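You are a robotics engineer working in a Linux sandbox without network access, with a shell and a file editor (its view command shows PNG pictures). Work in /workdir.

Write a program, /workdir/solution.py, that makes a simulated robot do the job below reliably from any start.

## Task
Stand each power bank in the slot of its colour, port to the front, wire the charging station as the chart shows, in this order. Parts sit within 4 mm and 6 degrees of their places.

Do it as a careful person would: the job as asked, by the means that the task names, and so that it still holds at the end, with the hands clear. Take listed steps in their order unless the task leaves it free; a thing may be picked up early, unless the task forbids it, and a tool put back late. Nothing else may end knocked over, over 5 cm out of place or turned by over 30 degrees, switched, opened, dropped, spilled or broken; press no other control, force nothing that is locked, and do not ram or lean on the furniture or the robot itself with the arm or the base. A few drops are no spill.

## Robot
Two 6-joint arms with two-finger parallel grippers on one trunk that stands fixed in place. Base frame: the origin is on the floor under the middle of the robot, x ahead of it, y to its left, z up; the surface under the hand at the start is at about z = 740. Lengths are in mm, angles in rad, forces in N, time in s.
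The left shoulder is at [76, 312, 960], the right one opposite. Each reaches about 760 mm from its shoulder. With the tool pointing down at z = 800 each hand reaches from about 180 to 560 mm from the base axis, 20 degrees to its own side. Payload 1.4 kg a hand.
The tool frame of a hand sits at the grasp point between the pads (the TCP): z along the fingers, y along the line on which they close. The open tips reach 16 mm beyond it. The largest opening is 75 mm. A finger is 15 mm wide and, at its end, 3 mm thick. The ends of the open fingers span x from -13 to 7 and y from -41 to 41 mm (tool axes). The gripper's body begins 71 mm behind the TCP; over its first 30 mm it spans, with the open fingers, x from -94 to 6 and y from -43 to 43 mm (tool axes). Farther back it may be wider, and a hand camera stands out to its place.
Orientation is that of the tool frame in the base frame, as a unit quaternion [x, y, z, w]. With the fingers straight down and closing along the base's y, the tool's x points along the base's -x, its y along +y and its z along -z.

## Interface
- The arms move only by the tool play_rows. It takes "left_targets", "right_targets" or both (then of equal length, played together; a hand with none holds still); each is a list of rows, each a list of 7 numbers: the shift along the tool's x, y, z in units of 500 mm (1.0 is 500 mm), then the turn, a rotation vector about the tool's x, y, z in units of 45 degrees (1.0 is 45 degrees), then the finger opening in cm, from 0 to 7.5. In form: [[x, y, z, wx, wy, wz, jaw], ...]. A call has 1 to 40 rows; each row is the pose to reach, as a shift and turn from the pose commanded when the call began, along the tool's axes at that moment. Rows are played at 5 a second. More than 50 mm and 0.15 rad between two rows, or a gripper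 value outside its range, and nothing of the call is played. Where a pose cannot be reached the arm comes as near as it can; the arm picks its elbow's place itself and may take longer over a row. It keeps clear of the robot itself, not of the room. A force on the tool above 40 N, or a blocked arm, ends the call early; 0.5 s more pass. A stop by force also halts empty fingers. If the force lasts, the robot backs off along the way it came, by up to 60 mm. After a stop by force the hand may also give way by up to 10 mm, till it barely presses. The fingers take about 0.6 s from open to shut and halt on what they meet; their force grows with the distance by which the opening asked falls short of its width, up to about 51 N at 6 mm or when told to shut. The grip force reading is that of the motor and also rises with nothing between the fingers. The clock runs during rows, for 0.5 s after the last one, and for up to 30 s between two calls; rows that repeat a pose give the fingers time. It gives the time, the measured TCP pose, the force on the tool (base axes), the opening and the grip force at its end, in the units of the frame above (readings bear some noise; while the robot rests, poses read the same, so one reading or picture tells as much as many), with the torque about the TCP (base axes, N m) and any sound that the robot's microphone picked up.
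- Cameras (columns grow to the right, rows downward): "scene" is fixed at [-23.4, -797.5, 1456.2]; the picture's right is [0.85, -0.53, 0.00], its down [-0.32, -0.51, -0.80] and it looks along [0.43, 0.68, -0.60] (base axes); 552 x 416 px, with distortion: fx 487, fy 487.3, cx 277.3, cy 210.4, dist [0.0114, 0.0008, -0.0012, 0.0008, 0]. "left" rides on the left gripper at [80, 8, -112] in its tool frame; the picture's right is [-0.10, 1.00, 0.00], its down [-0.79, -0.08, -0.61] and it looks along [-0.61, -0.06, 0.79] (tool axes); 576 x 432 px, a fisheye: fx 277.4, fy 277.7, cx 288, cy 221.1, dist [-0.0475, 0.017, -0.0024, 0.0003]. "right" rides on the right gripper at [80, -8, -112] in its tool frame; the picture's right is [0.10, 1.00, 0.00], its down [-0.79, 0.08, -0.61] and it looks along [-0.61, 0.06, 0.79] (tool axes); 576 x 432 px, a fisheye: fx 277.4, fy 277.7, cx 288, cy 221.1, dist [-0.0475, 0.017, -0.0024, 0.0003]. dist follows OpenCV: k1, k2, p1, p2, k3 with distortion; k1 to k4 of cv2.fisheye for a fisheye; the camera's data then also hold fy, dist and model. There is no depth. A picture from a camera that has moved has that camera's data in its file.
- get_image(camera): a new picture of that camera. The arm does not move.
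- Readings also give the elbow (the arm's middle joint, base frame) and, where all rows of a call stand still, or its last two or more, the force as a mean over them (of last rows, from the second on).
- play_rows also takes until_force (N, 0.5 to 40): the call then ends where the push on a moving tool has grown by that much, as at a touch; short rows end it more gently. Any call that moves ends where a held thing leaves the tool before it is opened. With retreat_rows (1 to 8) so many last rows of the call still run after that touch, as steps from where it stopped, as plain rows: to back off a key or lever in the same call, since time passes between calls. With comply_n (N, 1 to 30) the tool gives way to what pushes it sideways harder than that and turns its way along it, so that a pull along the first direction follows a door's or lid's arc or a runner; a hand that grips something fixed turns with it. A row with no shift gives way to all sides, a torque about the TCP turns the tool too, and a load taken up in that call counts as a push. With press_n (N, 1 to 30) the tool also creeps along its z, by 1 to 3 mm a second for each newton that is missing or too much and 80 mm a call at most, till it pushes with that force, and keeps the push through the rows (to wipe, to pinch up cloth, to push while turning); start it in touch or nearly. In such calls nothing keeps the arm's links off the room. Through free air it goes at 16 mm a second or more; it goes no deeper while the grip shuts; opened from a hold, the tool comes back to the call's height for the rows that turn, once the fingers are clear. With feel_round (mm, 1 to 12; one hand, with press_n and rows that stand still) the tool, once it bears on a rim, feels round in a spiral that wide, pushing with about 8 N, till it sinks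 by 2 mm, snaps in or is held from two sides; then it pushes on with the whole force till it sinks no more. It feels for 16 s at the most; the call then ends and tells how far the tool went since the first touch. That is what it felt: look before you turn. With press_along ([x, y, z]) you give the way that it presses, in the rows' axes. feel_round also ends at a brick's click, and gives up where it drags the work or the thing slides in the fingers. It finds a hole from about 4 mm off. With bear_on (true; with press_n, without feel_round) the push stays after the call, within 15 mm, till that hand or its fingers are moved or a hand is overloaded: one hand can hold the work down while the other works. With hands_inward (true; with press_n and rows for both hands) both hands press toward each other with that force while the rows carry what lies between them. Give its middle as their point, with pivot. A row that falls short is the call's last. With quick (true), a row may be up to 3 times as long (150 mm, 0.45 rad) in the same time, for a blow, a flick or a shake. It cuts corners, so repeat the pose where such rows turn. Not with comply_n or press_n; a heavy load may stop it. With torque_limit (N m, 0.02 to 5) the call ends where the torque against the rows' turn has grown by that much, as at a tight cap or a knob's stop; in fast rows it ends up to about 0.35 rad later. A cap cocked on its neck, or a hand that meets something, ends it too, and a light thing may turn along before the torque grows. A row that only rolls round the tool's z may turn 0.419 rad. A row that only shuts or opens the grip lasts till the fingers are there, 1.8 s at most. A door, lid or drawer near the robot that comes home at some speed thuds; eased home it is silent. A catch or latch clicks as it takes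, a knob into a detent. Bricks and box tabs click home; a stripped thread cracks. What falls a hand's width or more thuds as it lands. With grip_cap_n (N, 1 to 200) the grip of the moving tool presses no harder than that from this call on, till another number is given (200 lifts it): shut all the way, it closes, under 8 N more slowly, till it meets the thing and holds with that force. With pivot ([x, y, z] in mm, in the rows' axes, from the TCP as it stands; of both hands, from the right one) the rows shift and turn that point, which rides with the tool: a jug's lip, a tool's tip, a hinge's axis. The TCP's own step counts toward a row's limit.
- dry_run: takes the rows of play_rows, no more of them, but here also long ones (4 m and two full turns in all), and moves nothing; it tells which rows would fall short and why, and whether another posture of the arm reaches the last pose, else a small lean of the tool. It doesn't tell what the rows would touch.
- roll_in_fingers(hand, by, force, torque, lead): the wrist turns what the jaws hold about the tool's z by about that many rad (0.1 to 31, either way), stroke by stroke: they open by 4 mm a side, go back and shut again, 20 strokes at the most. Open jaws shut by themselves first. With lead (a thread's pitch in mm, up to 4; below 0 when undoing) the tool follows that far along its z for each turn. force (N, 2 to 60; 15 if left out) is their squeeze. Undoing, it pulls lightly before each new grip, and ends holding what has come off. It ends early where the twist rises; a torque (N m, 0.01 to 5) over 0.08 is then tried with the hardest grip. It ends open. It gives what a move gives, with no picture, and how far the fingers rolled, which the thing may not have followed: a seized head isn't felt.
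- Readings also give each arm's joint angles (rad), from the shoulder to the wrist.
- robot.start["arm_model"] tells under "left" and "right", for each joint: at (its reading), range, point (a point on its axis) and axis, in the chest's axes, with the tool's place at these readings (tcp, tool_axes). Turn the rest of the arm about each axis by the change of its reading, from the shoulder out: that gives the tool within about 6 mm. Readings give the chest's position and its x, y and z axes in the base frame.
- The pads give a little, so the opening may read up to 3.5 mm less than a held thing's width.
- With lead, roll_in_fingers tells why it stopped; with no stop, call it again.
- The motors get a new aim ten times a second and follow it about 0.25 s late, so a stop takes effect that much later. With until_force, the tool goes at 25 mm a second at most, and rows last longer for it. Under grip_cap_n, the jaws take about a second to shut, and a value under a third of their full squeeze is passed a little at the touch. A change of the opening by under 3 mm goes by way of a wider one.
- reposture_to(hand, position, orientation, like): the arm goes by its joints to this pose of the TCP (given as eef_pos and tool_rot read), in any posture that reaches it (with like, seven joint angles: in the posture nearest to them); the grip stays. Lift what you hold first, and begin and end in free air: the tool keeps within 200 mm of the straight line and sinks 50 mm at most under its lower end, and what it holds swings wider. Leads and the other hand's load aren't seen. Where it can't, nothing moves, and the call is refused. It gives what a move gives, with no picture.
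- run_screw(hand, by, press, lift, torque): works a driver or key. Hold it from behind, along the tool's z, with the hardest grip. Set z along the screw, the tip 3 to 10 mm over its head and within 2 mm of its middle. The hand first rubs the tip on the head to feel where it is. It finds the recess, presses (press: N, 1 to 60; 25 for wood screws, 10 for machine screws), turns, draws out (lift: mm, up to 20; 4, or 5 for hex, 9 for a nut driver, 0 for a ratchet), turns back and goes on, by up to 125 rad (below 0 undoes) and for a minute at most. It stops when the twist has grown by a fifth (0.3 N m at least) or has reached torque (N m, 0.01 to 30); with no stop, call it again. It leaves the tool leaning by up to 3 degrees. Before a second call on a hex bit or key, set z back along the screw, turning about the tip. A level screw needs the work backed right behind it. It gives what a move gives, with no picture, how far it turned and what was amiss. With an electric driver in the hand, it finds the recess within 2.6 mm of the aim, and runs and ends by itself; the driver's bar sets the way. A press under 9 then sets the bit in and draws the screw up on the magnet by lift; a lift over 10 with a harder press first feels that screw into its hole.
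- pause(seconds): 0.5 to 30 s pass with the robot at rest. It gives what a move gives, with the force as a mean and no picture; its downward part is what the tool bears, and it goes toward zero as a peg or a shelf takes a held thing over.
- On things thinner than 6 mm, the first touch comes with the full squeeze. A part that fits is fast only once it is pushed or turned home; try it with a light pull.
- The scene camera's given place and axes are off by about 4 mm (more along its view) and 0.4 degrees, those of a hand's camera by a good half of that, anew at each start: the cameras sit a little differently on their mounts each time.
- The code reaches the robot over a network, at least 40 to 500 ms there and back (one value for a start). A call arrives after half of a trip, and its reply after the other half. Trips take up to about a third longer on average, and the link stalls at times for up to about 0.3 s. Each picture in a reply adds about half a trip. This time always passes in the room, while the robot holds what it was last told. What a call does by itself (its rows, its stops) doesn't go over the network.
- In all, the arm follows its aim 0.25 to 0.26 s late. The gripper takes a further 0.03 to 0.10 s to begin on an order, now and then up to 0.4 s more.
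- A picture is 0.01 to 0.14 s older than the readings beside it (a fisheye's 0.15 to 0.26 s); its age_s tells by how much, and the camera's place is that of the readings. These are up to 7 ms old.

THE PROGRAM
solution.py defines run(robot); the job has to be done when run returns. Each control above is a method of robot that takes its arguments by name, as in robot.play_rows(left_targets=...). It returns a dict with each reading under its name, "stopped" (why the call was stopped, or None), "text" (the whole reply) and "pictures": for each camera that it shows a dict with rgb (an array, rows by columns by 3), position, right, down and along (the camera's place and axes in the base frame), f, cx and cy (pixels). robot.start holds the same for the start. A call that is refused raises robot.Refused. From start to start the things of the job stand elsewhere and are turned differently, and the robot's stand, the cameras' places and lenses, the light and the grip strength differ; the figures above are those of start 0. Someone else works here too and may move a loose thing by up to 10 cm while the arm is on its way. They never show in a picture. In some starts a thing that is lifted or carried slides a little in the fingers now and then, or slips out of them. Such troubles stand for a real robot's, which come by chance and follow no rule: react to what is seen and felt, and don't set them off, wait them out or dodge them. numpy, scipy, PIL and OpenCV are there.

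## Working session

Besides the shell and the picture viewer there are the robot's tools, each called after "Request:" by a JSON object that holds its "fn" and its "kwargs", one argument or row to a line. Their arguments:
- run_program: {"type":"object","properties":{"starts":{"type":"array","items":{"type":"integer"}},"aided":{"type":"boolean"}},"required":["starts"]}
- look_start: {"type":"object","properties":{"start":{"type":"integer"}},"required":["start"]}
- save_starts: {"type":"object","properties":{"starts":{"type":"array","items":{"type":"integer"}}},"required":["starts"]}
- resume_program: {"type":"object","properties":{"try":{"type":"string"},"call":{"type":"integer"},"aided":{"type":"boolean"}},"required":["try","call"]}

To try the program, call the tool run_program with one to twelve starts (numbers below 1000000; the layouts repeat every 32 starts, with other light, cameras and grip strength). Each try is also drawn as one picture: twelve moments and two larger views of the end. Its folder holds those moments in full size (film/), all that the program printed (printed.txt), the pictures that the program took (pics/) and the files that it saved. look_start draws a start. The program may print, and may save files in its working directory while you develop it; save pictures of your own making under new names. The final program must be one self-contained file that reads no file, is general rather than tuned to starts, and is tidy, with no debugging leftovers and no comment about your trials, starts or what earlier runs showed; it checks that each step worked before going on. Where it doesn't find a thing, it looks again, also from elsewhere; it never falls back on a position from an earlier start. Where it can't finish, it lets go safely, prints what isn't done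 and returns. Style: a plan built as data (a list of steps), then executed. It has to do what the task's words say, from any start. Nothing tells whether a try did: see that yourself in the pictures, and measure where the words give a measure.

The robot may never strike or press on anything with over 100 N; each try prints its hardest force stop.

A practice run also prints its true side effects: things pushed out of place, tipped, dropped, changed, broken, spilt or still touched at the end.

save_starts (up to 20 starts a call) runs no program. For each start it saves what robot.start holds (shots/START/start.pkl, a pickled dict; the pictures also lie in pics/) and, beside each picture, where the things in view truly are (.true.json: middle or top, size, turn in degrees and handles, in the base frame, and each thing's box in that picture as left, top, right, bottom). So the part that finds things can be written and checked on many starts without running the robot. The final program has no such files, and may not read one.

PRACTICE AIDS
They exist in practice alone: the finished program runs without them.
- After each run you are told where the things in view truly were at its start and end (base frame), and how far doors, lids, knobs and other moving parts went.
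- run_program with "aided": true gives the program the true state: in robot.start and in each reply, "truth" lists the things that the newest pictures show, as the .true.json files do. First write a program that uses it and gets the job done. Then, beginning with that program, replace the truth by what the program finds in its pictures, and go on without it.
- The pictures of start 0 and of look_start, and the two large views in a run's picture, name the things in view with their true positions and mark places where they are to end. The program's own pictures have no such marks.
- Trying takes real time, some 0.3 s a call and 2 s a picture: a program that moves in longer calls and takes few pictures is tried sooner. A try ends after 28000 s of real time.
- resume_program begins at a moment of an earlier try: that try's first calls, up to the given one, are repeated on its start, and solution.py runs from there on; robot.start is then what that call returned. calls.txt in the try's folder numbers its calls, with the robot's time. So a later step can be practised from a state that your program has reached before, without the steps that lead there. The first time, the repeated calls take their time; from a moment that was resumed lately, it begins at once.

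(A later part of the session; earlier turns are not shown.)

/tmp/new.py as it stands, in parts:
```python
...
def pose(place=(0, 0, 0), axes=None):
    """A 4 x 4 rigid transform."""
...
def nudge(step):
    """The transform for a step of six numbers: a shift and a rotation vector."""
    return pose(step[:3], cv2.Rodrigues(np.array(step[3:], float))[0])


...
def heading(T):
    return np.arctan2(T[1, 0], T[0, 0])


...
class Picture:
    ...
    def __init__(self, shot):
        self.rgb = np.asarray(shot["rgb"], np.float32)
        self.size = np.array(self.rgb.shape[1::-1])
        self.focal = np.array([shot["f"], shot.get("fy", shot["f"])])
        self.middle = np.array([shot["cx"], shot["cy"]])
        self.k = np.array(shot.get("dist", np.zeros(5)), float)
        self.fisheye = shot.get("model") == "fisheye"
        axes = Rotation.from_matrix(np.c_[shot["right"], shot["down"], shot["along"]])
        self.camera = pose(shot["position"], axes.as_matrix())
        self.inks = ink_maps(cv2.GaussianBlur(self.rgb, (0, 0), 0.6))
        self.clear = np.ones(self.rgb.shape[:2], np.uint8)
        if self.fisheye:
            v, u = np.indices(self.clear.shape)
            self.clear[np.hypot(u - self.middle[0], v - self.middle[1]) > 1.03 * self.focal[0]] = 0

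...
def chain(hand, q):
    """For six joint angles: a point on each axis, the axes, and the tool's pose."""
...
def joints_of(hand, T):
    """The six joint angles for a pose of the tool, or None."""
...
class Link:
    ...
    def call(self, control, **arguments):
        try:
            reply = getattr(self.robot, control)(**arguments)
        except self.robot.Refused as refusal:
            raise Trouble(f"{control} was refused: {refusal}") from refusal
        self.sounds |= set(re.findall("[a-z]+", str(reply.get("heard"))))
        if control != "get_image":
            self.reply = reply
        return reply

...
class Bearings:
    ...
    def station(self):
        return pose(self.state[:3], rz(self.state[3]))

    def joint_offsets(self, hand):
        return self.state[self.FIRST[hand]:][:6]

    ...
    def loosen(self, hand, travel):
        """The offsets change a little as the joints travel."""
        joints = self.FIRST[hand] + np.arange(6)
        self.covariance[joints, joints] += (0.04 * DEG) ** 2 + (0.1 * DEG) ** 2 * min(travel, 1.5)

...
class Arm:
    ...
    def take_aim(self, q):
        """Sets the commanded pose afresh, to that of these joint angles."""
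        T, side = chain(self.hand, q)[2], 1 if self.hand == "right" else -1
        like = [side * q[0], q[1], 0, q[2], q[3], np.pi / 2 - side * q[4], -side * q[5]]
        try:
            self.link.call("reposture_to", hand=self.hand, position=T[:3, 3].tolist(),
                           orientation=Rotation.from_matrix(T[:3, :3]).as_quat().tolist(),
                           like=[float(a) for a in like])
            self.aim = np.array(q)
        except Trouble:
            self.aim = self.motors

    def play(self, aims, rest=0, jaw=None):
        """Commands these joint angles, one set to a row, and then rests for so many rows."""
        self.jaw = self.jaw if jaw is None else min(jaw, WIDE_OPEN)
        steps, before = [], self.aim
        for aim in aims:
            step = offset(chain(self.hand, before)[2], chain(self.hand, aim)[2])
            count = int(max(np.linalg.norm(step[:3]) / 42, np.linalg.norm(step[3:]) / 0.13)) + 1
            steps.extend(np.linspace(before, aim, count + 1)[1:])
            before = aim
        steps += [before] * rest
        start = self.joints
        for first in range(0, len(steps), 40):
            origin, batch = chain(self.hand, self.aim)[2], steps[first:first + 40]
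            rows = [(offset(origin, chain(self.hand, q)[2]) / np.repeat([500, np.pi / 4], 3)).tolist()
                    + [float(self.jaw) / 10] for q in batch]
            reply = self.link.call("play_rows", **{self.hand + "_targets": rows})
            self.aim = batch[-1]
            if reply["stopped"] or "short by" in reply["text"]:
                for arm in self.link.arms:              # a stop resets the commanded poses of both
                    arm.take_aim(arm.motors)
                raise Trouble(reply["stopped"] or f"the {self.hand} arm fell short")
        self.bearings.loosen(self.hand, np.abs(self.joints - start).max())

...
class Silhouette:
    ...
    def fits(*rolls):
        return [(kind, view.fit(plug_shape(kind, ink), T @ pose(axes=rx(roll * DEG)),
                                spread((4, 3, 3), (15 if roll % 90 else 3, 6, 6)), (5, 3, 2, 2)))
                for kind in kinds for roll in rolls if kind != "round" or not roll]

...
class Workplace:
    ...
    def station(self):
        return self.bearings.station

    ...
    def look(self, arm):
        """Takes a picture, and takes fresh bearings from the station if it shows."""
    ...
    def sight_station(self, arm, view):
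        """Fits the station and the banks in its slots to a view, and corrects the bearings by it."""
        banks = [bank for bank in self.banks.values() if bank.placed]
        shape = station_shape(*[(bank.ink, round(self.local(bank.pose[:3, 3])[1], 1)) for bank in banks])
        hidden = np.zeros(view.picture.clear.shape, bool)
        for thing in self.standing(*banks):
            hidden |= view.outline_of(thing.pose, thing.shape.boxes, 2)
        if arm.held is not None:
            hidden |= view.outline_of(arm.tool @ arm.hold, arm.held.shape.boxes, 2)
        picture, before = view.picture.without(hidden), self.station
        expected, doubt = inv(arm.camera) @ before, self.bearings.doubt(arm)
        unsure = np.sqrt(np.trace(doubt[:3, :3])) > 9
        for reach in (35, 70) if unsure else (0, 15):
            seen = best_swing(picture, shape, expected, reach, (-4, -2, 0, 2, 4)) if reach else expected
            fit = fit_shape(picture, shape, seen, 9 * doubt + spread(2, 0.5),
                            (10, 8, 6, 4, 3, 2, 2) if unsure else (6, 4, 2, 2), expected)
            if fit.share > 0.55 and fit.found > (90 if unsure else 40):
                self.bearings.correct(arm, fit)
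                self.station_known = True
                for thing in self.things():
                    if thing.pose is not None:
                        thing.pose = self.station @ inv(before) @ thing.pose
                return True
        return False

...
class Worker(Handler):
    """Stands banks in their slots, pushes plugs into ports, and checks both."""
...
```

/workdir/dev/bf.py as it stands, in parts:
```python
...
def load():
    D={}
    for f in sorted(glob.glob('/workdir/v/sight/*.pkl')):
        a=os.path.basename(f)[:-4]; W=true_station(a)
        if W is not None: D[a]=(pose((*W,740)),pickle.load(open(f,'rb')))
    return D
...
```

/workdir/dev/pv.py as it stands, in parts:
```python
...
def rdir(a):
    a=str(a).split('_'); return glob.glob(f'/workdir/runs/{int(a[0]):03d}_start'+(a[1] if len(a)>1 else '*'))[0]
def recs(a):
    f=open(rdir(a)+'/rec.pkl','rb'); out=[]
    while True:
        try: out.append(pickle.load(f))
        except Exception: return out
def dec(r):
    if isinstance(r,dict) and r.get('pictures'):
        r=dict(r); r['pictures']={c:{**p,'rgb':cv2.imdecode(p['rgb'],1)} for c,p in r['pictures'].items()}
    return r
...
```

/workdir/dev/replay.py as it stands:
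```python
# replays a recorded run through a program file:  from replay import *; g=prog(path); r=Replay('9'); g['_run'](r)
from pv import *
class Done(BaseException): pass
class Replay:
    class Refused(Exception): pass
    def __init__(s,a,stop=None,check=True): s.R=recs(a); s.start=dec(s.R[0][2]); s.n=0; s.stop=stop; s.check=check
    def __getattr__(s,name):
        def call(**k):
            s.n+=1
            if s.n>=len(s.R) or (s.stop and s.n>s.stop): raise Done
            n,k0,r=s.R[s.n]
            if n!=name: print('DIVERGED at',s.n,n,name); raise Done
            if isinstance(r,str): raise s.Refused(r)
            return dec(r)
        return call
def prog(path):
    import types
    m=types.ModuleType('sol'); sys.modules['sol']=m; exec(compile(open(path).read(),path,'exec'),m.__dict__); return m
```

```bash
cd /workdir; python3 dev/pv.py 28_1011 3 0.9 - 1-15; sed -n 60,155p src/30_shape.py; ls runs/*/rec.pkl | wc -l; ls runs/*/rec.pkl | tr '\n' ' ' | sed 's/runs\///g; s/\/rec.pkl//g'
```

```text
    def hits(self, eye, points):
        """Where the rays through the points enter each box (1 is the point itself)."""
        step = points - eye
        t = (self.boxes - eye) / np.where(np.abs(step) < 1e-9, 1e-9, step)[:, None, None]
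        near, far = t.min(2).max(-1), t.max(2).min(-1)
        return np.where((near < far) & (near > 0), near, np.inf)

    def outline(self, eye):
        """The samples seen from `eye`: their numbers, points and outward directions."""
        S = self.samples
        core, along, first, second, rounding = S[:, :3], S[:, 3:6], S[:, 6:9], S[:, 9:12], S[:, 12]
        view = unit(eye - core)
        a, b = (view * first).sum(1), (view * second).sum(1)
        flat = rounding < 0
        ids = np.flatnonzero(np.where(flat, a > 0.3, a * b < 0))
        out = unit(np.cross(along[ids], view[ids]))
        out *= np.sign((out * (first + second)[ids]).sum(1))[:, None]
        out[flat[ids]] = second[ids][flat[ids]]
        points = core[ids] + out * np.maximum(rounding[ids], 0)[:, None]
        t = self.hits(eye, points + out)
        t[np.arange(len(ids)), S[ids, 15].astype(int)] = np.inf
        nearest = t.min(1)
        alike = np.isfinite(nearest) & (self.box_inks[t.argmin(1)] == S[ids, 13]) & ~flat[ids]
        keep = (nearest > 0.995) & ~alike
        return ids[keep], points[keep], out[keep]


@dataclass
class Fit:
    """Where a shape lies in a camera's frame, and how well its edges were found."""
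    pose: np.ndarray
    information: np.ndarray = field(default_factory=lambda: np.zeros((6, 6)))
    found: float = 0.0
    share: float = 0.0


def edge_points(picture, shape, seen):
    """The shape's visible samples with their pixels and outward normals in the picture."""
    ids, points, out = shape.outline(inv(seen)[:3, 3])
    pixels = picture.project(apply(seen, points))
    along = unit(picture.project(apply(seen, points + 0.2 * shape.samples[ids, 3:6])) - pixels)
    normals = along[:, ::-1] * [1, -1]
    outward = picture.project(apply(seen, points + 0.2 * out)) - pixels
    normals *= np.sign((normals * outward).sum(1))[:, None]
    keep = picture.shows(pixels - 2 * normals) & picture.shows(pixels + 2 * normals)
    return ids[keep], points[keep], pixels[keep], normals[keep]


def find_edges(picture, inks, pixels, normals, reach):
    """How far along each normal its ink ends, and how clearly (0 to 1)."""
    steps = np.arange(-reach - 2, reach + 2.1, 0.5)
    track = pixels[:, None] + normals[:, None] * steps[:, None]
    rgb = picture.colours(track)
    rows = np.arange(len(pixels))
    ink = ink_maps(rgb)[rows, :, inks]
    drop = (ink[:, :-8] + ink[:, 2:-6] - ink[:, 6:-2] - ink[:, 8:]) / 2 / LEAST_STEP[inks, None]
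    drop *= picture.shows(track)[:, 4:-4]
    best = (drop * np.exp(-0.5 * (steps[4:-4] / reach) ** 2)).argmax(1)
    window = rgb[rows[:, None], best[:, None] + np.arange(9)]
    change = window[:, 0] - window[:, -1]
    part = ((window - window[:, -1:]) * change[:, None]).sum(2) / ((change ** 2).sum(1)[:, None] + 1)
    shift = steps[best] + 0.5 * (np.clip(part, 0, 1).sum(1) - 0.5)
    return shift, np.clip(drop[rows, best] - 0.6, 0, 1)


def fit_shape(picture, shape, seen, covariance, reaches=(6, 4, 2, 2), expected=None):
    """Moves the shape from `seen` till its edges lie on those of the picture.

    `covariance`, in the shape's own axes, tells how far it may stray from `expected`.
    """
    expected = seen if expected is None else expected
    prior = np.linalg.inv(covariance)
    fit = Fit(seen)
    for reach in reaches:
        ids, points, pixels, normals = edge_points(picture, shape, seen)
        if len(ids) < 6:
            return Fit(seen)
        shift, clarity = find_edges(picture, shape.samples[ids, 13].astype(int), pixels, normals, reach)
        goal = (pixels * normals).sum(1) + shift
        weight = clarity * shape.samples[ids, 14]
        local = apply(seen, points)
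        across = (picture.project(local) * normals).sum(1)
        slope = np.stack([(picture.project(local + 0.01 * e) * normals).sum(1) - across
                          for e in seen[:3, :3].T], 1) / 0.01
        J = np.c_[slope, np.cross(points, slope)]
        for scale in (0.6 * reach, 0.4 * reach, 0.3 * reach):
            miss = goal - (picture.project(apply(seen, points)) * normals).sum(1)
            W = weight / (1 + (miss / scale) ** 2) ** 2 / max(1.0, 0.5 * reach) ** 2
            information = J.T @ (J * W[:, None])
            pull = J.T @ (W * miss) + prior @ offset(seen, expected)
            seen = seen @ nudge(np.linalg.solve(information + prior, pull))
        good = (clarity > 0.3) / (1 + (miss / 0.9) ** 4)
        fit = Fit(seen, information, good.sum(), np.average(good, weights=shape.samples[ids, 14]))
    return fit


71
009_start0 010_start0 011_start0 012_start0 013_start0 014_start0 015_start0 015_start13 016_start0 016_start13 016_start2 016_start8 017_start13 017_start8 018_start13 018_start16 019_start33 019_start36 019_start39 019_start42 020_start36 020_start37 020_start39 020_start51 020_start55 020_start60 021_start1 021_start10 021_start3 021_start5 021_start6 021_start9 022_start36 022_start37 022_start4 022_start51 022_start55 022_start60 023_start19 023_start37 023_start4 023_start51 023_start55 023_start7 024_start19 025_start111 025_start140 025_start171 025_start206 025_start241 025_start274 025_start308 025_start341 025_start374 025_start408 025_start441 025_start474 026_start64 026_start66 026_start67 026_start72 026_start77 026_start80 026_start87 026_start91 026_start92 026_start93 026_start94 026_start95 028_start1003 028_start1011 
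```

View /workdir/v/a.png

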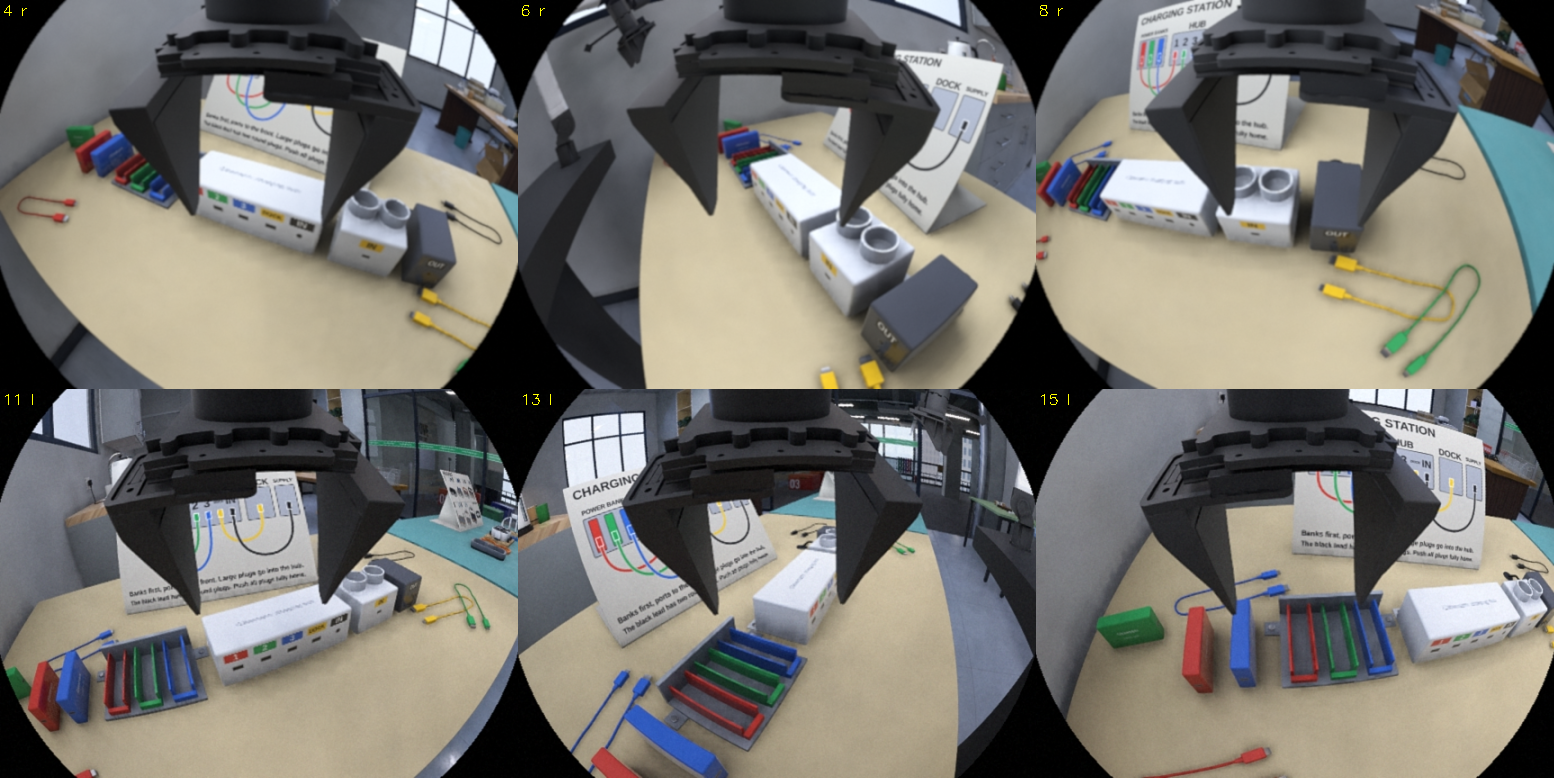

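```bash
cd /workdir; cat > dev/sv.py <<'EOF'
# survey pictures of recorded runs through the sighting of a program:  sv.py PROGRAM [runs]
from replay import *
import time,os
np.set_printoptions(precision=1,suppress=True,linewidth=200)
old=prog('/tmp/old.py')
def views(a):
    f=open(rdir(a)+'/rec.pkl','rb'); R=[pickle.load(f) for _ in range(22)]; out=[]; aim={}; last=R[0][2]
    w=old.Worker(type('r',(),{'start':last})())
    for h,arm in w.arms.items(): aim[h]=old.chain(h,arm.motors)[2]
    for n,k,r in R[1:]:
        if isinstance(r,str): continue
        if n=='reposture_to': aim[k['hand']]=old.pose(k['position'],old.Rotation.from_quat(k['orientation']).as_matrix()); last=r
        elif n=='play_rows':
            for h in aim:
                if h+'_targets' in k: aim[h]=aim[h]@old.nudge(np.array(k[h+'_targets'][-1][:6])*np.repeat([500,np.pi/4],3))
            last=r
        elif n=='get_image':
            h=k['camera']; out.append((h,old.joints_of(h,aim[h]),last,dec(r)))
            if len(out)==6: return out
class Fake:
    class Refused(Exception): pass
    def get_image(s,camera): return s.pic
m=prog(sys.argv[1])
runs=sys.argv[2:] or [p.split('/')[-2].replace('start','') for p in sorted(glob.glob('/workdir/runs/02[0-9]*/rec.pkl'))]
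for a in runs:
    try: V=views(a)
    except Exception as e: continue
    if not V: continue
    rb=Fake(); rb.start=V[0][2]; w=m.Worker(rb); s=''; t=time.time()
    fs=m.fit_shape; fits=[]
    def f(*a,**k): r=fs(*a,**k); fits.append(r); return r
    m.fit_shape=f
    for h,aim,last,pic in V:
        w.link.reply=last; rb.pic=pic; arm=w.arms[h]; arm.aim=aim; w.bearings.loosen(h,1); fits.clear(); first=arm.mount is None
        v=w.look(arm); F=fits[first:]; b=max(F,key=lambda x:x.share); s+=f" {'+' if v.station is not None else '-'}{b.share:.2f}/{b.found:3.0f}({len(F)})"
    m.fit_shape=fs
    print('%9s'%a,s,w.station[:3,3],round(m.heading(w.station)/m.DEG,1),'R',w.bearings.joint_offsets('right')[3:]/m.DEG,'L',w.bearings.joint_offsets('left')[3:]/m.DEG,round(time.time()-t),flush=True)
EOF
sed 's/(10, 8, 6, 4, 3, 2, 2) if unsure/(24, 20, 16, 13, 10, 8, 6, 4, 3, 2, 2) if unsure/' /tmp/new.py > /tmp/new2.py
cd dev; (python3 sv.py /tmp/new.py > /tmp/a.txt 2>&1 &) ; python3 sv.py /tmp/new2.py > /tmp/b.txt 2>&1; sleep 5; cat /tmp/a.txt; echo; cat /tmp/b.txt | cut -c1-115
```

```text
   020_36  +0.91/613(1) +0.77/295(1) +0.80/463(1) +0.88/685(1) +0.87/411(1) +0.80/591(1) [510.9 -40.2 740.1] -0.2 R [-1.3 -1.6  1.4] L [ 2.9 -1.5  1.3] 1
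   020_37  +0.92/617(1) +0.69/180(1) +0.79/457(1) +0.88/675(1) +0.89/414(1) +0.85/628(1) [461.1 -39.9 740.3] -0.1 R [ 0.7 -0.9  0.4] L [-4.4 -1.  -2.3] 1
   020_39  +0.90/578(1) +0.63/146(1) +0.69/385(1) +0.90/685(1) +0.88/409(1) +0.85/643(1) [512.  -90.7 739.8] -0.2 R [ 3.9 -1.8 -0.7] L [ 1.9 -0.2  0.3] 1
   020_51  -0.28/163(2) -0.43/167(2) +0.83/502(1) +0.90/692(1) +0.88/405(1) +0.82/608(1) [512.5 -39.5 740.2] 0.1 R [8.  1.5 1.6] L [ 1.8  0.5 -2.9] 4
   020_55  +0.90/596(1) +0.68/211(1) +0.72/419(1) +0.89/671(1) +0.86/392(1) +0.83/638(1) [510.7 -91.3 740. ] -0.3 R [-1.3 -0.4  4.2] L [-3.5 -1.4  1.3] 1
   020_60  +0.91/584(1) +0.58/117(1) +0.76/436(1) +0.88/665(1) +0.83/385(1) +0.83/580(1) [461.    9.3 740.2] -0.0 R [-2.2 -0.9 -0.4] L [ 0.1  0.6 -0.5] 1
    021_1  -0.29/183(2) -0.54/101(2) -0.51/160(2) +0.91/691(1) +0.87/400(1) +0.82/584(1) [460.9  59.9 740.1] 0.0 R [0. 0. 0.] L [ 0.6  0.9 -0.1] 5
   021_10  +0.89/585(1) +0.72/188(1) +0.80/458(1) +0.89/691(1) +0.83/388(1) +0.77/577(1) [461.3  59.9 740.3] -0.1 R [-1.4 -2.2  0.8] L [-0.8 -1.3 -2. ] 1
    021_3  +0.92/581(1) +0.70/180(1) +0.79/468(1) +0.91/691(1) +0.87/407(1) +0.86/636(1) [462.1   9.6 740.2] 0.2 R [2.4 0.3 2.7] L [-0.7  2.3 -2.6] 1
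    021_5  +0.91/611(1) +0.69/175(1) +0.80/434(1) +0.88/674(1) +0.88/413(1) +0.86/625(1) [461.2 -39.9 740.4] -0.1 R [ 0.7 -0.9  0.6] L [-4.4 -1.  -2. ] 1
    021_6  -0.43/256(2) +0.76/303(1) +0.77/441(1) +0.86/667(1) +0.79/379(1) +0.79/557(1) [510.5 -40.6 740.1] -0.3 R [-3.5 -0.2  1.5] L [ 0.8 -0.6 -3.4] 3
    021_9  +0.86/529(1) +0.66/176(1) +0.72/402(1) +0.86/650(1) +0.83/382(1) +0.78/589(1) [461.1  10.2 740.2] -0.0 R [ 1.8 -1.2  2.7] L [-2.1 -0.9 -0.5] 1
   022_36  +0.91/614(1) +0.77/295(1) +0.81/470(1) +0.88/689(1) +0.87/408(1) +0.81/593(1) [510.8 -40.4 740.1] -0.2 R [-1.3 -1.6  1.3] L [ 2.8 -1.6  1.1] 1
   022_37  +0.91/615(1) +0.69/181(1) +0.78/443(1) +0.88/675(1) +0.89/414(1) +0.84/622(1) [461.3 -40.  740.4] -0.0 R [ 0.6 -0.9  0.4] L [-4.4 -1.  -2.3] 1
    022_4  +0.90/609(1) +0.70/202(1) +0.77/440(1) +0.88/673(1) +0.91/436(1) +0.84/619(1) [511.1 -40.7 740.1] -0.2 R [-1.3 -1.5  1.4] L [ 2.9 -1.4  1.1] 1
   022_51  -0.31/133(2) -0.44/173(2) -0.48/302(2) +0.90/700(1) +0.89/406(1) +0.83/594(1) [510.4 -41.2 739.9] -0.2 R [0. 0. 0.] L [ 1.6  0.5 -3. ] 5
   022_55  +0.89/590(1) +0.76/353(1) +0.71/422(1) +0.87/657(1) +0.88/409(1) +0.84/638(1) [510.5 -91.3 740. ] -0.4 R [-1.1 -0.8  4. ] L [-3.6 -1.4  1.2] 1
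   022_60  +0.91/584(1) +0.57/115(1) +0.76/434(1) +0.88/665(1) +0.83/387(1) +0.82/574(1) [460.9   9.4 740.3] -0.1 R [-2.2 -0.9 -0.4] L [ 0.2  0.6 -0.5] 1
   023_19  -0.34/141(2) -0.47/166(2) +0.80/489(1) +0.90/690(1) +0.90/415(1) +0.85/614(1) [512.9 -39.3 740.1] 0.1 R [8.2 1.5 1.6] L [ 1.7  0.6 -2.8] 4
   023_37  +0.92/619(1) +0.69/165(1) +0.78/445(1) +0.88/673(1) +0.89/412(1) +0.83/618(1) [461.3 -39.9 740.4] -0.0 R [ 0.6 -0.9  0.4] L [-4.4 -1.1 -2.4] 1
    023_4  +0.90/613(1) +0.69/167(1) +0.77/443(1) +0.88/674(1) +0.90/421(1) +0.85/629(1) [510.8 -40.8 740.1] -0.3 R [-1.2 -1.5  1.5] L [ 2.8 -1.4  1.1] 1
   023_51  -0.28/152(2) -0.44/170(2) -0.49/308(2) +0.89/686(1) +0.90/409(1) +0.82/605(1) [510.7 -41.  739.9] -0.2 R [0. 0. 0.] L [ 1.7  0.4 -3.1] 5
   023_55  +0.89/592(1) +0.68/194(1) +0.72/414(1) +0.88/668(1) +0.87/402(1) +0.84/644(1) [510.6 -91.3 740. ] -0.3 R [-1.1 -0.4  4.1] L [-3.6 -1.4  1.4] 1
    023_7  +0.92/625(1) +0.65/145(1) +0.78/437(1) +0.91/689(1) +0.87/403(1) +0.85/627(1) [511.5 -90.8 740. ] -0.2 R [ 3.7 -1.9 -0.7] L [ 1.8 -0.3  0.4] 1
   024_19  -0.22/136(2) -0.33/101(2) -0.25/115(2) +0.72/528(1) -0.51/239(2) +0.65/448(1) [509.2 -41.9 740. ] -0.4 R [0. 0. 0.] L [ 1.6  0.1 -3. ] 6
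  025_111  +0.91/610(1) +0.68/160(1) +0.80/461(1) +0.89/676(1) +0.89/413(1) +0.85/647(1) [461.7 -40.2 740.2] -0.2 R [ 1.3 -1.7 -1.5] L [ 2.7 -0.8  0.2] 1
  025_140  +0.91/610(1) +0.72/183(1) +0.82/480(1) +0.91/697(1) +0.90/422(1) +0.85/635(1) [460.9 -40.7 740.5] -0.1 R [ 1.8  0.3 -0.1] L [ 1.9 -2.7  1.1] 1
  025_171  +0.87/551(1) +0.63/145(1) +0.76/390(1) +0.88/664(1) +0.81/373(1) +0.84/622(1) [460.7  60.2 740.2] -0.0 R [ 0.7  0.2 -4.6] L [ 0.9 -1.6  1.2] 1
  025_206  -0.51/319(2) -0.49/106(2) +0.74/370(1) +0.88/680(1) +0.88/407(1) +0.83/624(1) [461.3   9.5 740. ] 0.0 R [-2.5  1.  -0.9] L [ 0.9  1.7 -1.1] 3
  025_241  +0.88/565(1) +0.79/187(1) +0.82/470(1) +0.89/677(1) +0.86/397(1) +0.82/580(1) [460.6  60.1 740.3] -0.1 R [-0.9  0.8  2.2] L [ 2.8 -0.5  0.5] 1
  025_274  -0.17/133(2) -0.43/100(2) -0.42/254(2) +0.91/702(1) +0.90/418(1) +0.86/652(1) [508.    9.2 740.2] -0.8 R [0. 0. 0.] L [-1.  -1.   0.6] 5
  025_308  +0.87/540(1) +0.69/164(1) +0.77/434(1) +0.85/661(1) +0.88/409(1) +0.81/601(1) [460.7 109.8 740.1] -0.2 R [0.1 0.7 1.1] L [ 3.1 -0.7  0.1] 2
  025_341  +0.88/537(1) +0.68/163(1) +0.80/469(1) +0.89/687(1) +0.88/411(1) +0.84/624(1) [460.7 110.4 740.5] 0.1 R [0.3 1.1 1.8] L [-1.4  0.8  0.3] 1
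  025_374  +0.92/630(1) +0.80/155(1) +0.80/462(1) +0.89/685(1) +0.89/418(1) +0.84/620(1) [461.1 -91.3 740.2] -0.1 R [-1.2  0.5 -0.1] L [ 1.4  1.8 -3.5] 1
  025_408  +0.90/600(1) +0.71/265(1) +0.77/457(1) +0.89/683(1) +0.87/412(1) +0.86/628(1) [512.4 -40.2 740.2] -0.1 R [-1.6 -1.2  0.9] L [ 3.6  2.2 -2.8] 2
  025_441  +0.90/609(1) +0.73/302(1) +0.79/492(1) +0.89/700(1) +0.86/398(1) +0.79/593(1) [510.9 -41.6 739.8] -0.2 R [-2.1  0.5  3.7] L [ 1.8 -0.8 -3.3] 2
  025_474  -0.46/273(2) +0.73/175(1) +0.75/432(1) +0.90/717(1) +0.90/427(1) +0.82/576(1) [460.5 -40.5 740.2] -0.3 R [-5.3 -0.2 -0.2] L [ 0.  -1.1 -2.1] 3
   026_64  +0.91/616(1) +0.69/171(1) +0.72/418(1) +0.90/699(1) +0.89/415(1) +0.81/582(1) [460.7 -40.3 740.1] -0.1 R [1.5 0.1 0.6] L [ 0.6 -1.6 -2.9] 2
   026_66  -0.31/191(2) -0.45/ 80(2) -0.32/160(2) +0.90/704(1) +0.90/422(1) +0.85/643(1) [459.9 108.5 740. ] -0.4 R [0. 0. 0.] L [ 2.4  0.4 -0.5] 4
   026_67  +0.92/581(1) +0.76/192(1) +0.79/456(1) +0.91/695(1) +0.90/416(1) +0.86/650(1) [461.8   9.6 740.3] 0.1 R [2.4 0.3 2.9] L [-0.9  2.3 -2.5] 1
   026_72  +0.92/640(1) +0.83/170(1) +0.80/463(1) +0.91/711(1) +0.89/420(1) +0.85/632(1) [461.2 -90.6 740.4] -0.2 R [ 0.1 -0.4 -1.3] L [ 1.9 -0.6 -0.9] 1
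   026_77  +0.86/553(1) +0.62/148(1) +0.73/429(1) +0.90/687(1) +0.88/406(1) +0.86/649(1) [511.1  59.8 740. ] 0.0 R [ 0.  -1.7 -2.5] L [-2.4  1.7 -3.9] 1
   026_80  +0.87/540(1) +0.71/145(1) +0.82/462(1) +0.88/659(1) +0.88/415(1) +0.86/633(1) [511.  110.3 740.3] 0.0 R [-1.8 -1.3 -2.5] L [ 1.4 -0.5  5.8] 1
   026_87  +0.91/611(1) +0.81/357(1) +0.78/443(1) +0.89/683(1) +0.88/401(1) +0.83/618(1) [510.5 -90.9 740.3] -0.3 R [-1.3 -0.5  4.1] L [-3.6 -1.4  1.4] 1
   026_91  +0.87/561(1) +0.68/162(1) +0.79/441(1) +0.91/699(1) +0.86/399(1) +0.81/577(1) [461.5  59.8 740.1] -0.3 R [ 1.4 -1.2 -1.6] L [ 3.8 -2.6  1.5] 1
   026_92  +0.91/584(1) +0.56/121(1) +0.78/453(1) +0.89/681(1) +0.90/421(1) +0.84/623(1) [461.1   9.1 740.2] -0.1 R [-2.1 -0.8 -0.6] L [ 0.3  0.6 -0.7] 1
   026_93  +0.90/614(1) +0.73/299(1) +0.82/507(1) +0.89/680(1) +0.87/412(1) +0.79/590(1) [510.4 -40.7 739.9] 0.1 R [ 0.1  0.3 -4.9] L [ 0.2  0.2 -4.6] 1
   026_94  +0.91/590(1) +0.71/174(1) +0.78/444(1) +0.88/677(1) +0.86/389(1) +0.81/600(1) [511.2   9.2 740. ] -0.0 R [-0.6 -0.9  2.8] L [-1.8  0.8  1.3] 1
   026_95  +0.90/574(1) +0.68/144(1) +0.78/380(1) +0.88/686(1) +0.88/415(1) +0.83/572(1) [460.4   9.3 740.2] 0.1 R [-1.1  1.3  0.4] L [ 0.3 -0.3  0.4] 1
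 028_1003  +0.88/561(1) +0.58/ 91(1) +0.67/195(1) +0.90/680(1) +0.81/374(1) +0.84/604(1) [460.7  59.6 740.1] -0.1 R [ 0.9  0.3 -4.4] L [ 0.6 -1.5  1.3] 1
 028_1011  -0.31/125(2) -0.49/173(2) -0.40/268(2) +0.91/700(1) +0.89/407(1) +0.84/627(1) [510.2 -41.5 739.9] -0.3 R [0. 0. 0.] L [ 1.6  0.5 -2.8] 4

   020_36  +0.91/613(1) +0.77/295(1) +0.80/464(1) +0.88/685(1) +0.87/410(1) +0.80/588(1) [510.9 -40.2 740.1] -0.2 R
   020_37  +0.92/617(1) +0.69/181(1) +0.79/457(1) +0.88/675(1) +0.89/413(1) +0.85/628(1) [461.2 -39.9 740.3] -0.0 R
   020_39  +0.90/579(1) +0.64/146(1) +0.69/384(1) +0.90/684(1) +0.87/408(1) +0.86/644(1) [512.  -90.7 739.8] -0.2 R
   020_51  -0.32/151(2) -0.38/130(2) +0.83/502(1) +0.90/692(1) +0.89/407(1) +0.82/607(1) [512.5 -39.5 740.2] 0.1 R 
   020_55  +0.90/596(1) +0.68/211(1) +0.72/419(1) +0.89/672(1) +0.86/392(1) +0.84/640(1) [510.7 -91.4 740. ] -0.3 R
   020_60  +0.91/582(1) +0.58/117(1) +0.76/437(1) +0.88/664(1) +0.83/385(1) +0.83/580(1) [461.    9.3 740.2] -0.0 R
    021_1  -0.23/155(2) +0.73/126(1) +0.73/252(1) +0.91/691(1) +0.87/402(1) +0.82/584(1) [460.9  59.8 740.1] 0.1 R 
   021_10  +0.89/584(1) +0.72/188(1) +0.80/457(1) +0.89/691(1) +0.82/385(1) +0.77/577(1) [461.3  59.9 740.2] -0.1 R
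    021_3  +0.92/582(1) +0.70/180(1) +0.79/469(1) +0.91/691(1) +0.88/408(1) +0.86/636(1) [462.1   9.6 740.2] 0.2 R 
    021_5  +0.91/611(1) +0.69/175(1) +0.80/434(1) +0.88/674(1) +0.88/412(1) +0.86/625(1) [461.2 -39.9 740.4] -0.1 R
    021_6  +0.87/585(1) +0.75/303(1) +0.76/441(1) +0.86/667(1) +0.79/379(1) +0.79/558(1) [510.4 -40.6 740.1] -0.2 R
    021_9  +0.89/556(1) +0.66/176(1) +0.73/402(1) +0.86/650(1) +0.83/381(1) +0.78/589(1) [461.2  10.1 740.2] 0.1 R 
   022_36  +0.91/614(1) +0.76/294(1) +0.81/469(1) +0.88/689(1) +0.88/410(1) +0.81/592(1) [510.8 -40.4 740.1] -0.2 R
   022_37  +0.92/615(1) +0.69/181(1) +0.78/443(1) +0.88/676(1) +0.89/414(1) +0.83/620(1) [461.3 -40.  740.4] -0.0 R
    022_4  +0.90/610(1) +0.70/202(1) +0.77/440(1) +0.88/673(1) +0.91/436(1) +0.84/619(1) [511.1 -40.7 740.1] -0.2 R
   022_51  -0.32/128(2) -0.37/130(2) -0.41/254(2) +0.90/702(1) +0.89/406(1) +0.83/592(1) [510.4 -41.2 739.9] -0.2 R
   022_55  +0.89/591(1) +0.76/352(1) +0.71/422(1) +0.87/656(1) +0.88/409(1) +0.84/638(1) [510.5 -91.3 740. ] -0.4 R
   022_60  +0.91/584(1) +0.57/115(1) +0.76/434(1) +0.88/665(1) +0.83/387(1) +0.82/574(1) [460.9   9.4 740.3] -0.1 R
   023_19  -0.34/122(2) -0.47/132(2) +0.81/490(1) +0.90/690(1) +0.90/414(1) +0.85/614(1) [513.  -39.4 740.1] 0.1 R 
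   023_37  +0.92/619(1) +0.69/165(1) +0.78/445(1) +0.88/674(1) +0.89/411(1) +0.83/617(1) [461.3 -39.9 740.4] -0.0 R
    023_4  +0.90/614(1) +0.69/167(1) +0.77/444(1) +0.88/674(1) +0.90/422(1) +0.86/628(1) [510.8 -40.8 740.1] -0.3 R
   023_51  -0.30/135(2) -0.37/131(2) -0.47/300(2) +0.89/686(1) +0.90/410(1) +0.82/606(1) [510.7 -41.  739.9] -0.2 R
   023_55  +0.89/592(1) +0.68/195(1) +0.72/414(1) +0.88/665(1) +0.87/403(1) +0.84/643(1) [510.6 -91.3 740. ] -0.3 R
    023_7  +0.92/624(1) +0.65/146(1) +0.78/438(1) +0.91/689(1) +0.87/402(1) +0.85/627(1) [511.5 -90.8 740. ] -0.2 R
   024_19  -0.22/121(2) -0.33/100(2) -0.37/116(2) +0.72/529(1) -0.51/239(2) +0.64/446(1) [509.2 -41.9 740. ] -0.4 R
  025_111  +0.91/610(1) +0.69/161(1) +0.80/461(1) +0.88/676(1) +0.89/413(1) +0.85/647(1) [461.7 -40.2 740.2] -0.2 R
  025_140  +0.91/610(1) +0.72/183(1) +0.82/481(1) +0.91/697(1) +0.90/421(1) +0.85/635(1) [460.9 -40.7 740.5] -0.1 R
  025_171  +0.87/551(1) +0.63/145(1) +0.76/389(1) +0.88/664(1) +0.81/373(1) +0.84/621(1) [460.7  60.2 740.2] -0.0 R
  025_206  +0.91/588(1) +0.57/119(1) +0.73/370(1) +0.88/680(1) +0.88/408(1) +0.84/623(1) [461.    9.4 740.1] 0.1 R 
  025_241  +0.88/565(1) +0.79/187(1) +0.82/471(1) +0.89/677(1) +0.86/397(1) +0.82/581(1) [460.7  60.1 740.3] -0.1 R
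  025_274  +0.91/591(1) +0.69/167(1) +0.80/466(1) +0.91/702(1) +0.90/419(1) +0.86/651(1) [511.4  10.4 740.1] -0.1 R
  025_308  +0.87/539(1) +0.69/164(1) +0.78/435(1) +0.85/662(1) +0.88/409(1) +0.81/601(1) [460.7 109.8 740.1] -0.2 R
  025_341  +0.88/538(1) +0.68/162(1) +0.80/469(1) +0.89/687(1) +0.88/411(1) +0.84/624(1) [460.7 110.4 740.4] 0.1 R 
  025_374  +0.92/630(1) +0.80/155(1) +0.80/461(1) +0.89/685(1) +0.89/418(1) +0.84/620(1) [461.1 -91.3 740.2] -0.1 R
  025_408  +0.90/601(1) +0.71/265(1) +0.77/457(1) +0.89/684(1) +0.87/412(1) +0.86/628(1) [512.4 -40.2 740.2] -0.1 R
  025_441  +0.90/609(1) +0.72/301(1) +0.79/492(1) +0.89/699(1) +0.87/399(1) +0.79/594(1) [510.9 -41.6 739.8] -0.2 R
  025_474  -0.53/328(2) +0.73/176(1) +0.75/432(1) +0.90/717(1) +0.90/427(1) +0.83/578(1) [460.5 -40.5 740.2] -0.3 R
   026_64  +0.91/616(1) +0.69/170(1) +0.72/418(1) +0.90/699(1) +0.89/415(1) +0.81/582(1) [460.7 -40.3 740.1] -0.1 R
   026_66  +0.90/561(1) +0.63/106(1) +0.80/477(1) +0.90/704(1) +0.90/423(1) +0.85/644(1) [460.6 108.9 740.5] -0.0 R
   026_67  +0.92/578(1) +0.75/189(1) +0.79/456(1) +0.91/695(1) +0.90/415(1) +0.86/649(1) [461.8   9.6 740.3] 0.1 R 
   026_72  +0.92/640(1) +0.83/170(1) +0.80/462(1) +0.91/711(1) +0.89/421(1) +0.85/632(1) [461.2 -90.7 740.4] -0.2 R
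   026_77  +0.86/554(1) +0.62/148(1) +0.73/428(1) +0.90/687(1) +0.88/406(1) +0.86/650(1) [511.1  59.8 740. ] 0.0 R 
   026_80  +0.88/542(1) +0.71/145(1) +0.82/462(1) +0.87/659(1) +0.89/415(1) +0.86/635(1) [511.  110.3 740.3] 0.0 R 
   026_87  +0.91/612(1) +0.81/357(1) +0.78/443(1) +0.88/682(1) +0.88/402(1) +0.83/619(1) [510.4 -90.9 740.3] -0.3 R
   026_91  +0.87/564(1) +0.68/161(1) +0.79/441(1) +0.91/698(1) +0.86/398(1) +0.81/577(1) [461.5  59.8 740.1] -0.3 R
   026_92  +0.92/584(1) +0.57/122(1) +0.78/454(1) +0.89/681(1) +0.90/421(1) +0.84/625(1) [461.2   9.1 740.2] -0.1 R
   026_93  +0.90/614(1) +0.72/298(1) +0.81/507(1) +0.89/680(1) +0.87/413(1) +0.79/591(1) [510.4 -40.7 739.9] 0.1 R 
   026_94  +0.91/590(1) +0.71/174(1) +0.78/446(1) +0.88/677(1) +0.86/390(1) +0.81/602(1) [511.2   9.2 740. ] -0.0 R
   026_95  +0.90/575(1) +0.68/143(1) +0.78/380(1) +0.88/686(1) +0.88/415(1) +0.83/573(1) [460.4   9.3 740.2] 0.1 R 
 028_1003  +0.88/563(1) +0.58/ 91(1) +0.67/195(1) +0.90/679(1) +0.81/375(1) +0.83/605(1) [460.7  59.6 740.1] -0.1 R
 028_1011  -0.34/117(2) -0.44/137(2) -0.47/302(2) +0.91/699(1) +0.89/407(1) +0.84/627(1) [510.2 -41.5 739.9] -0.3 R
```

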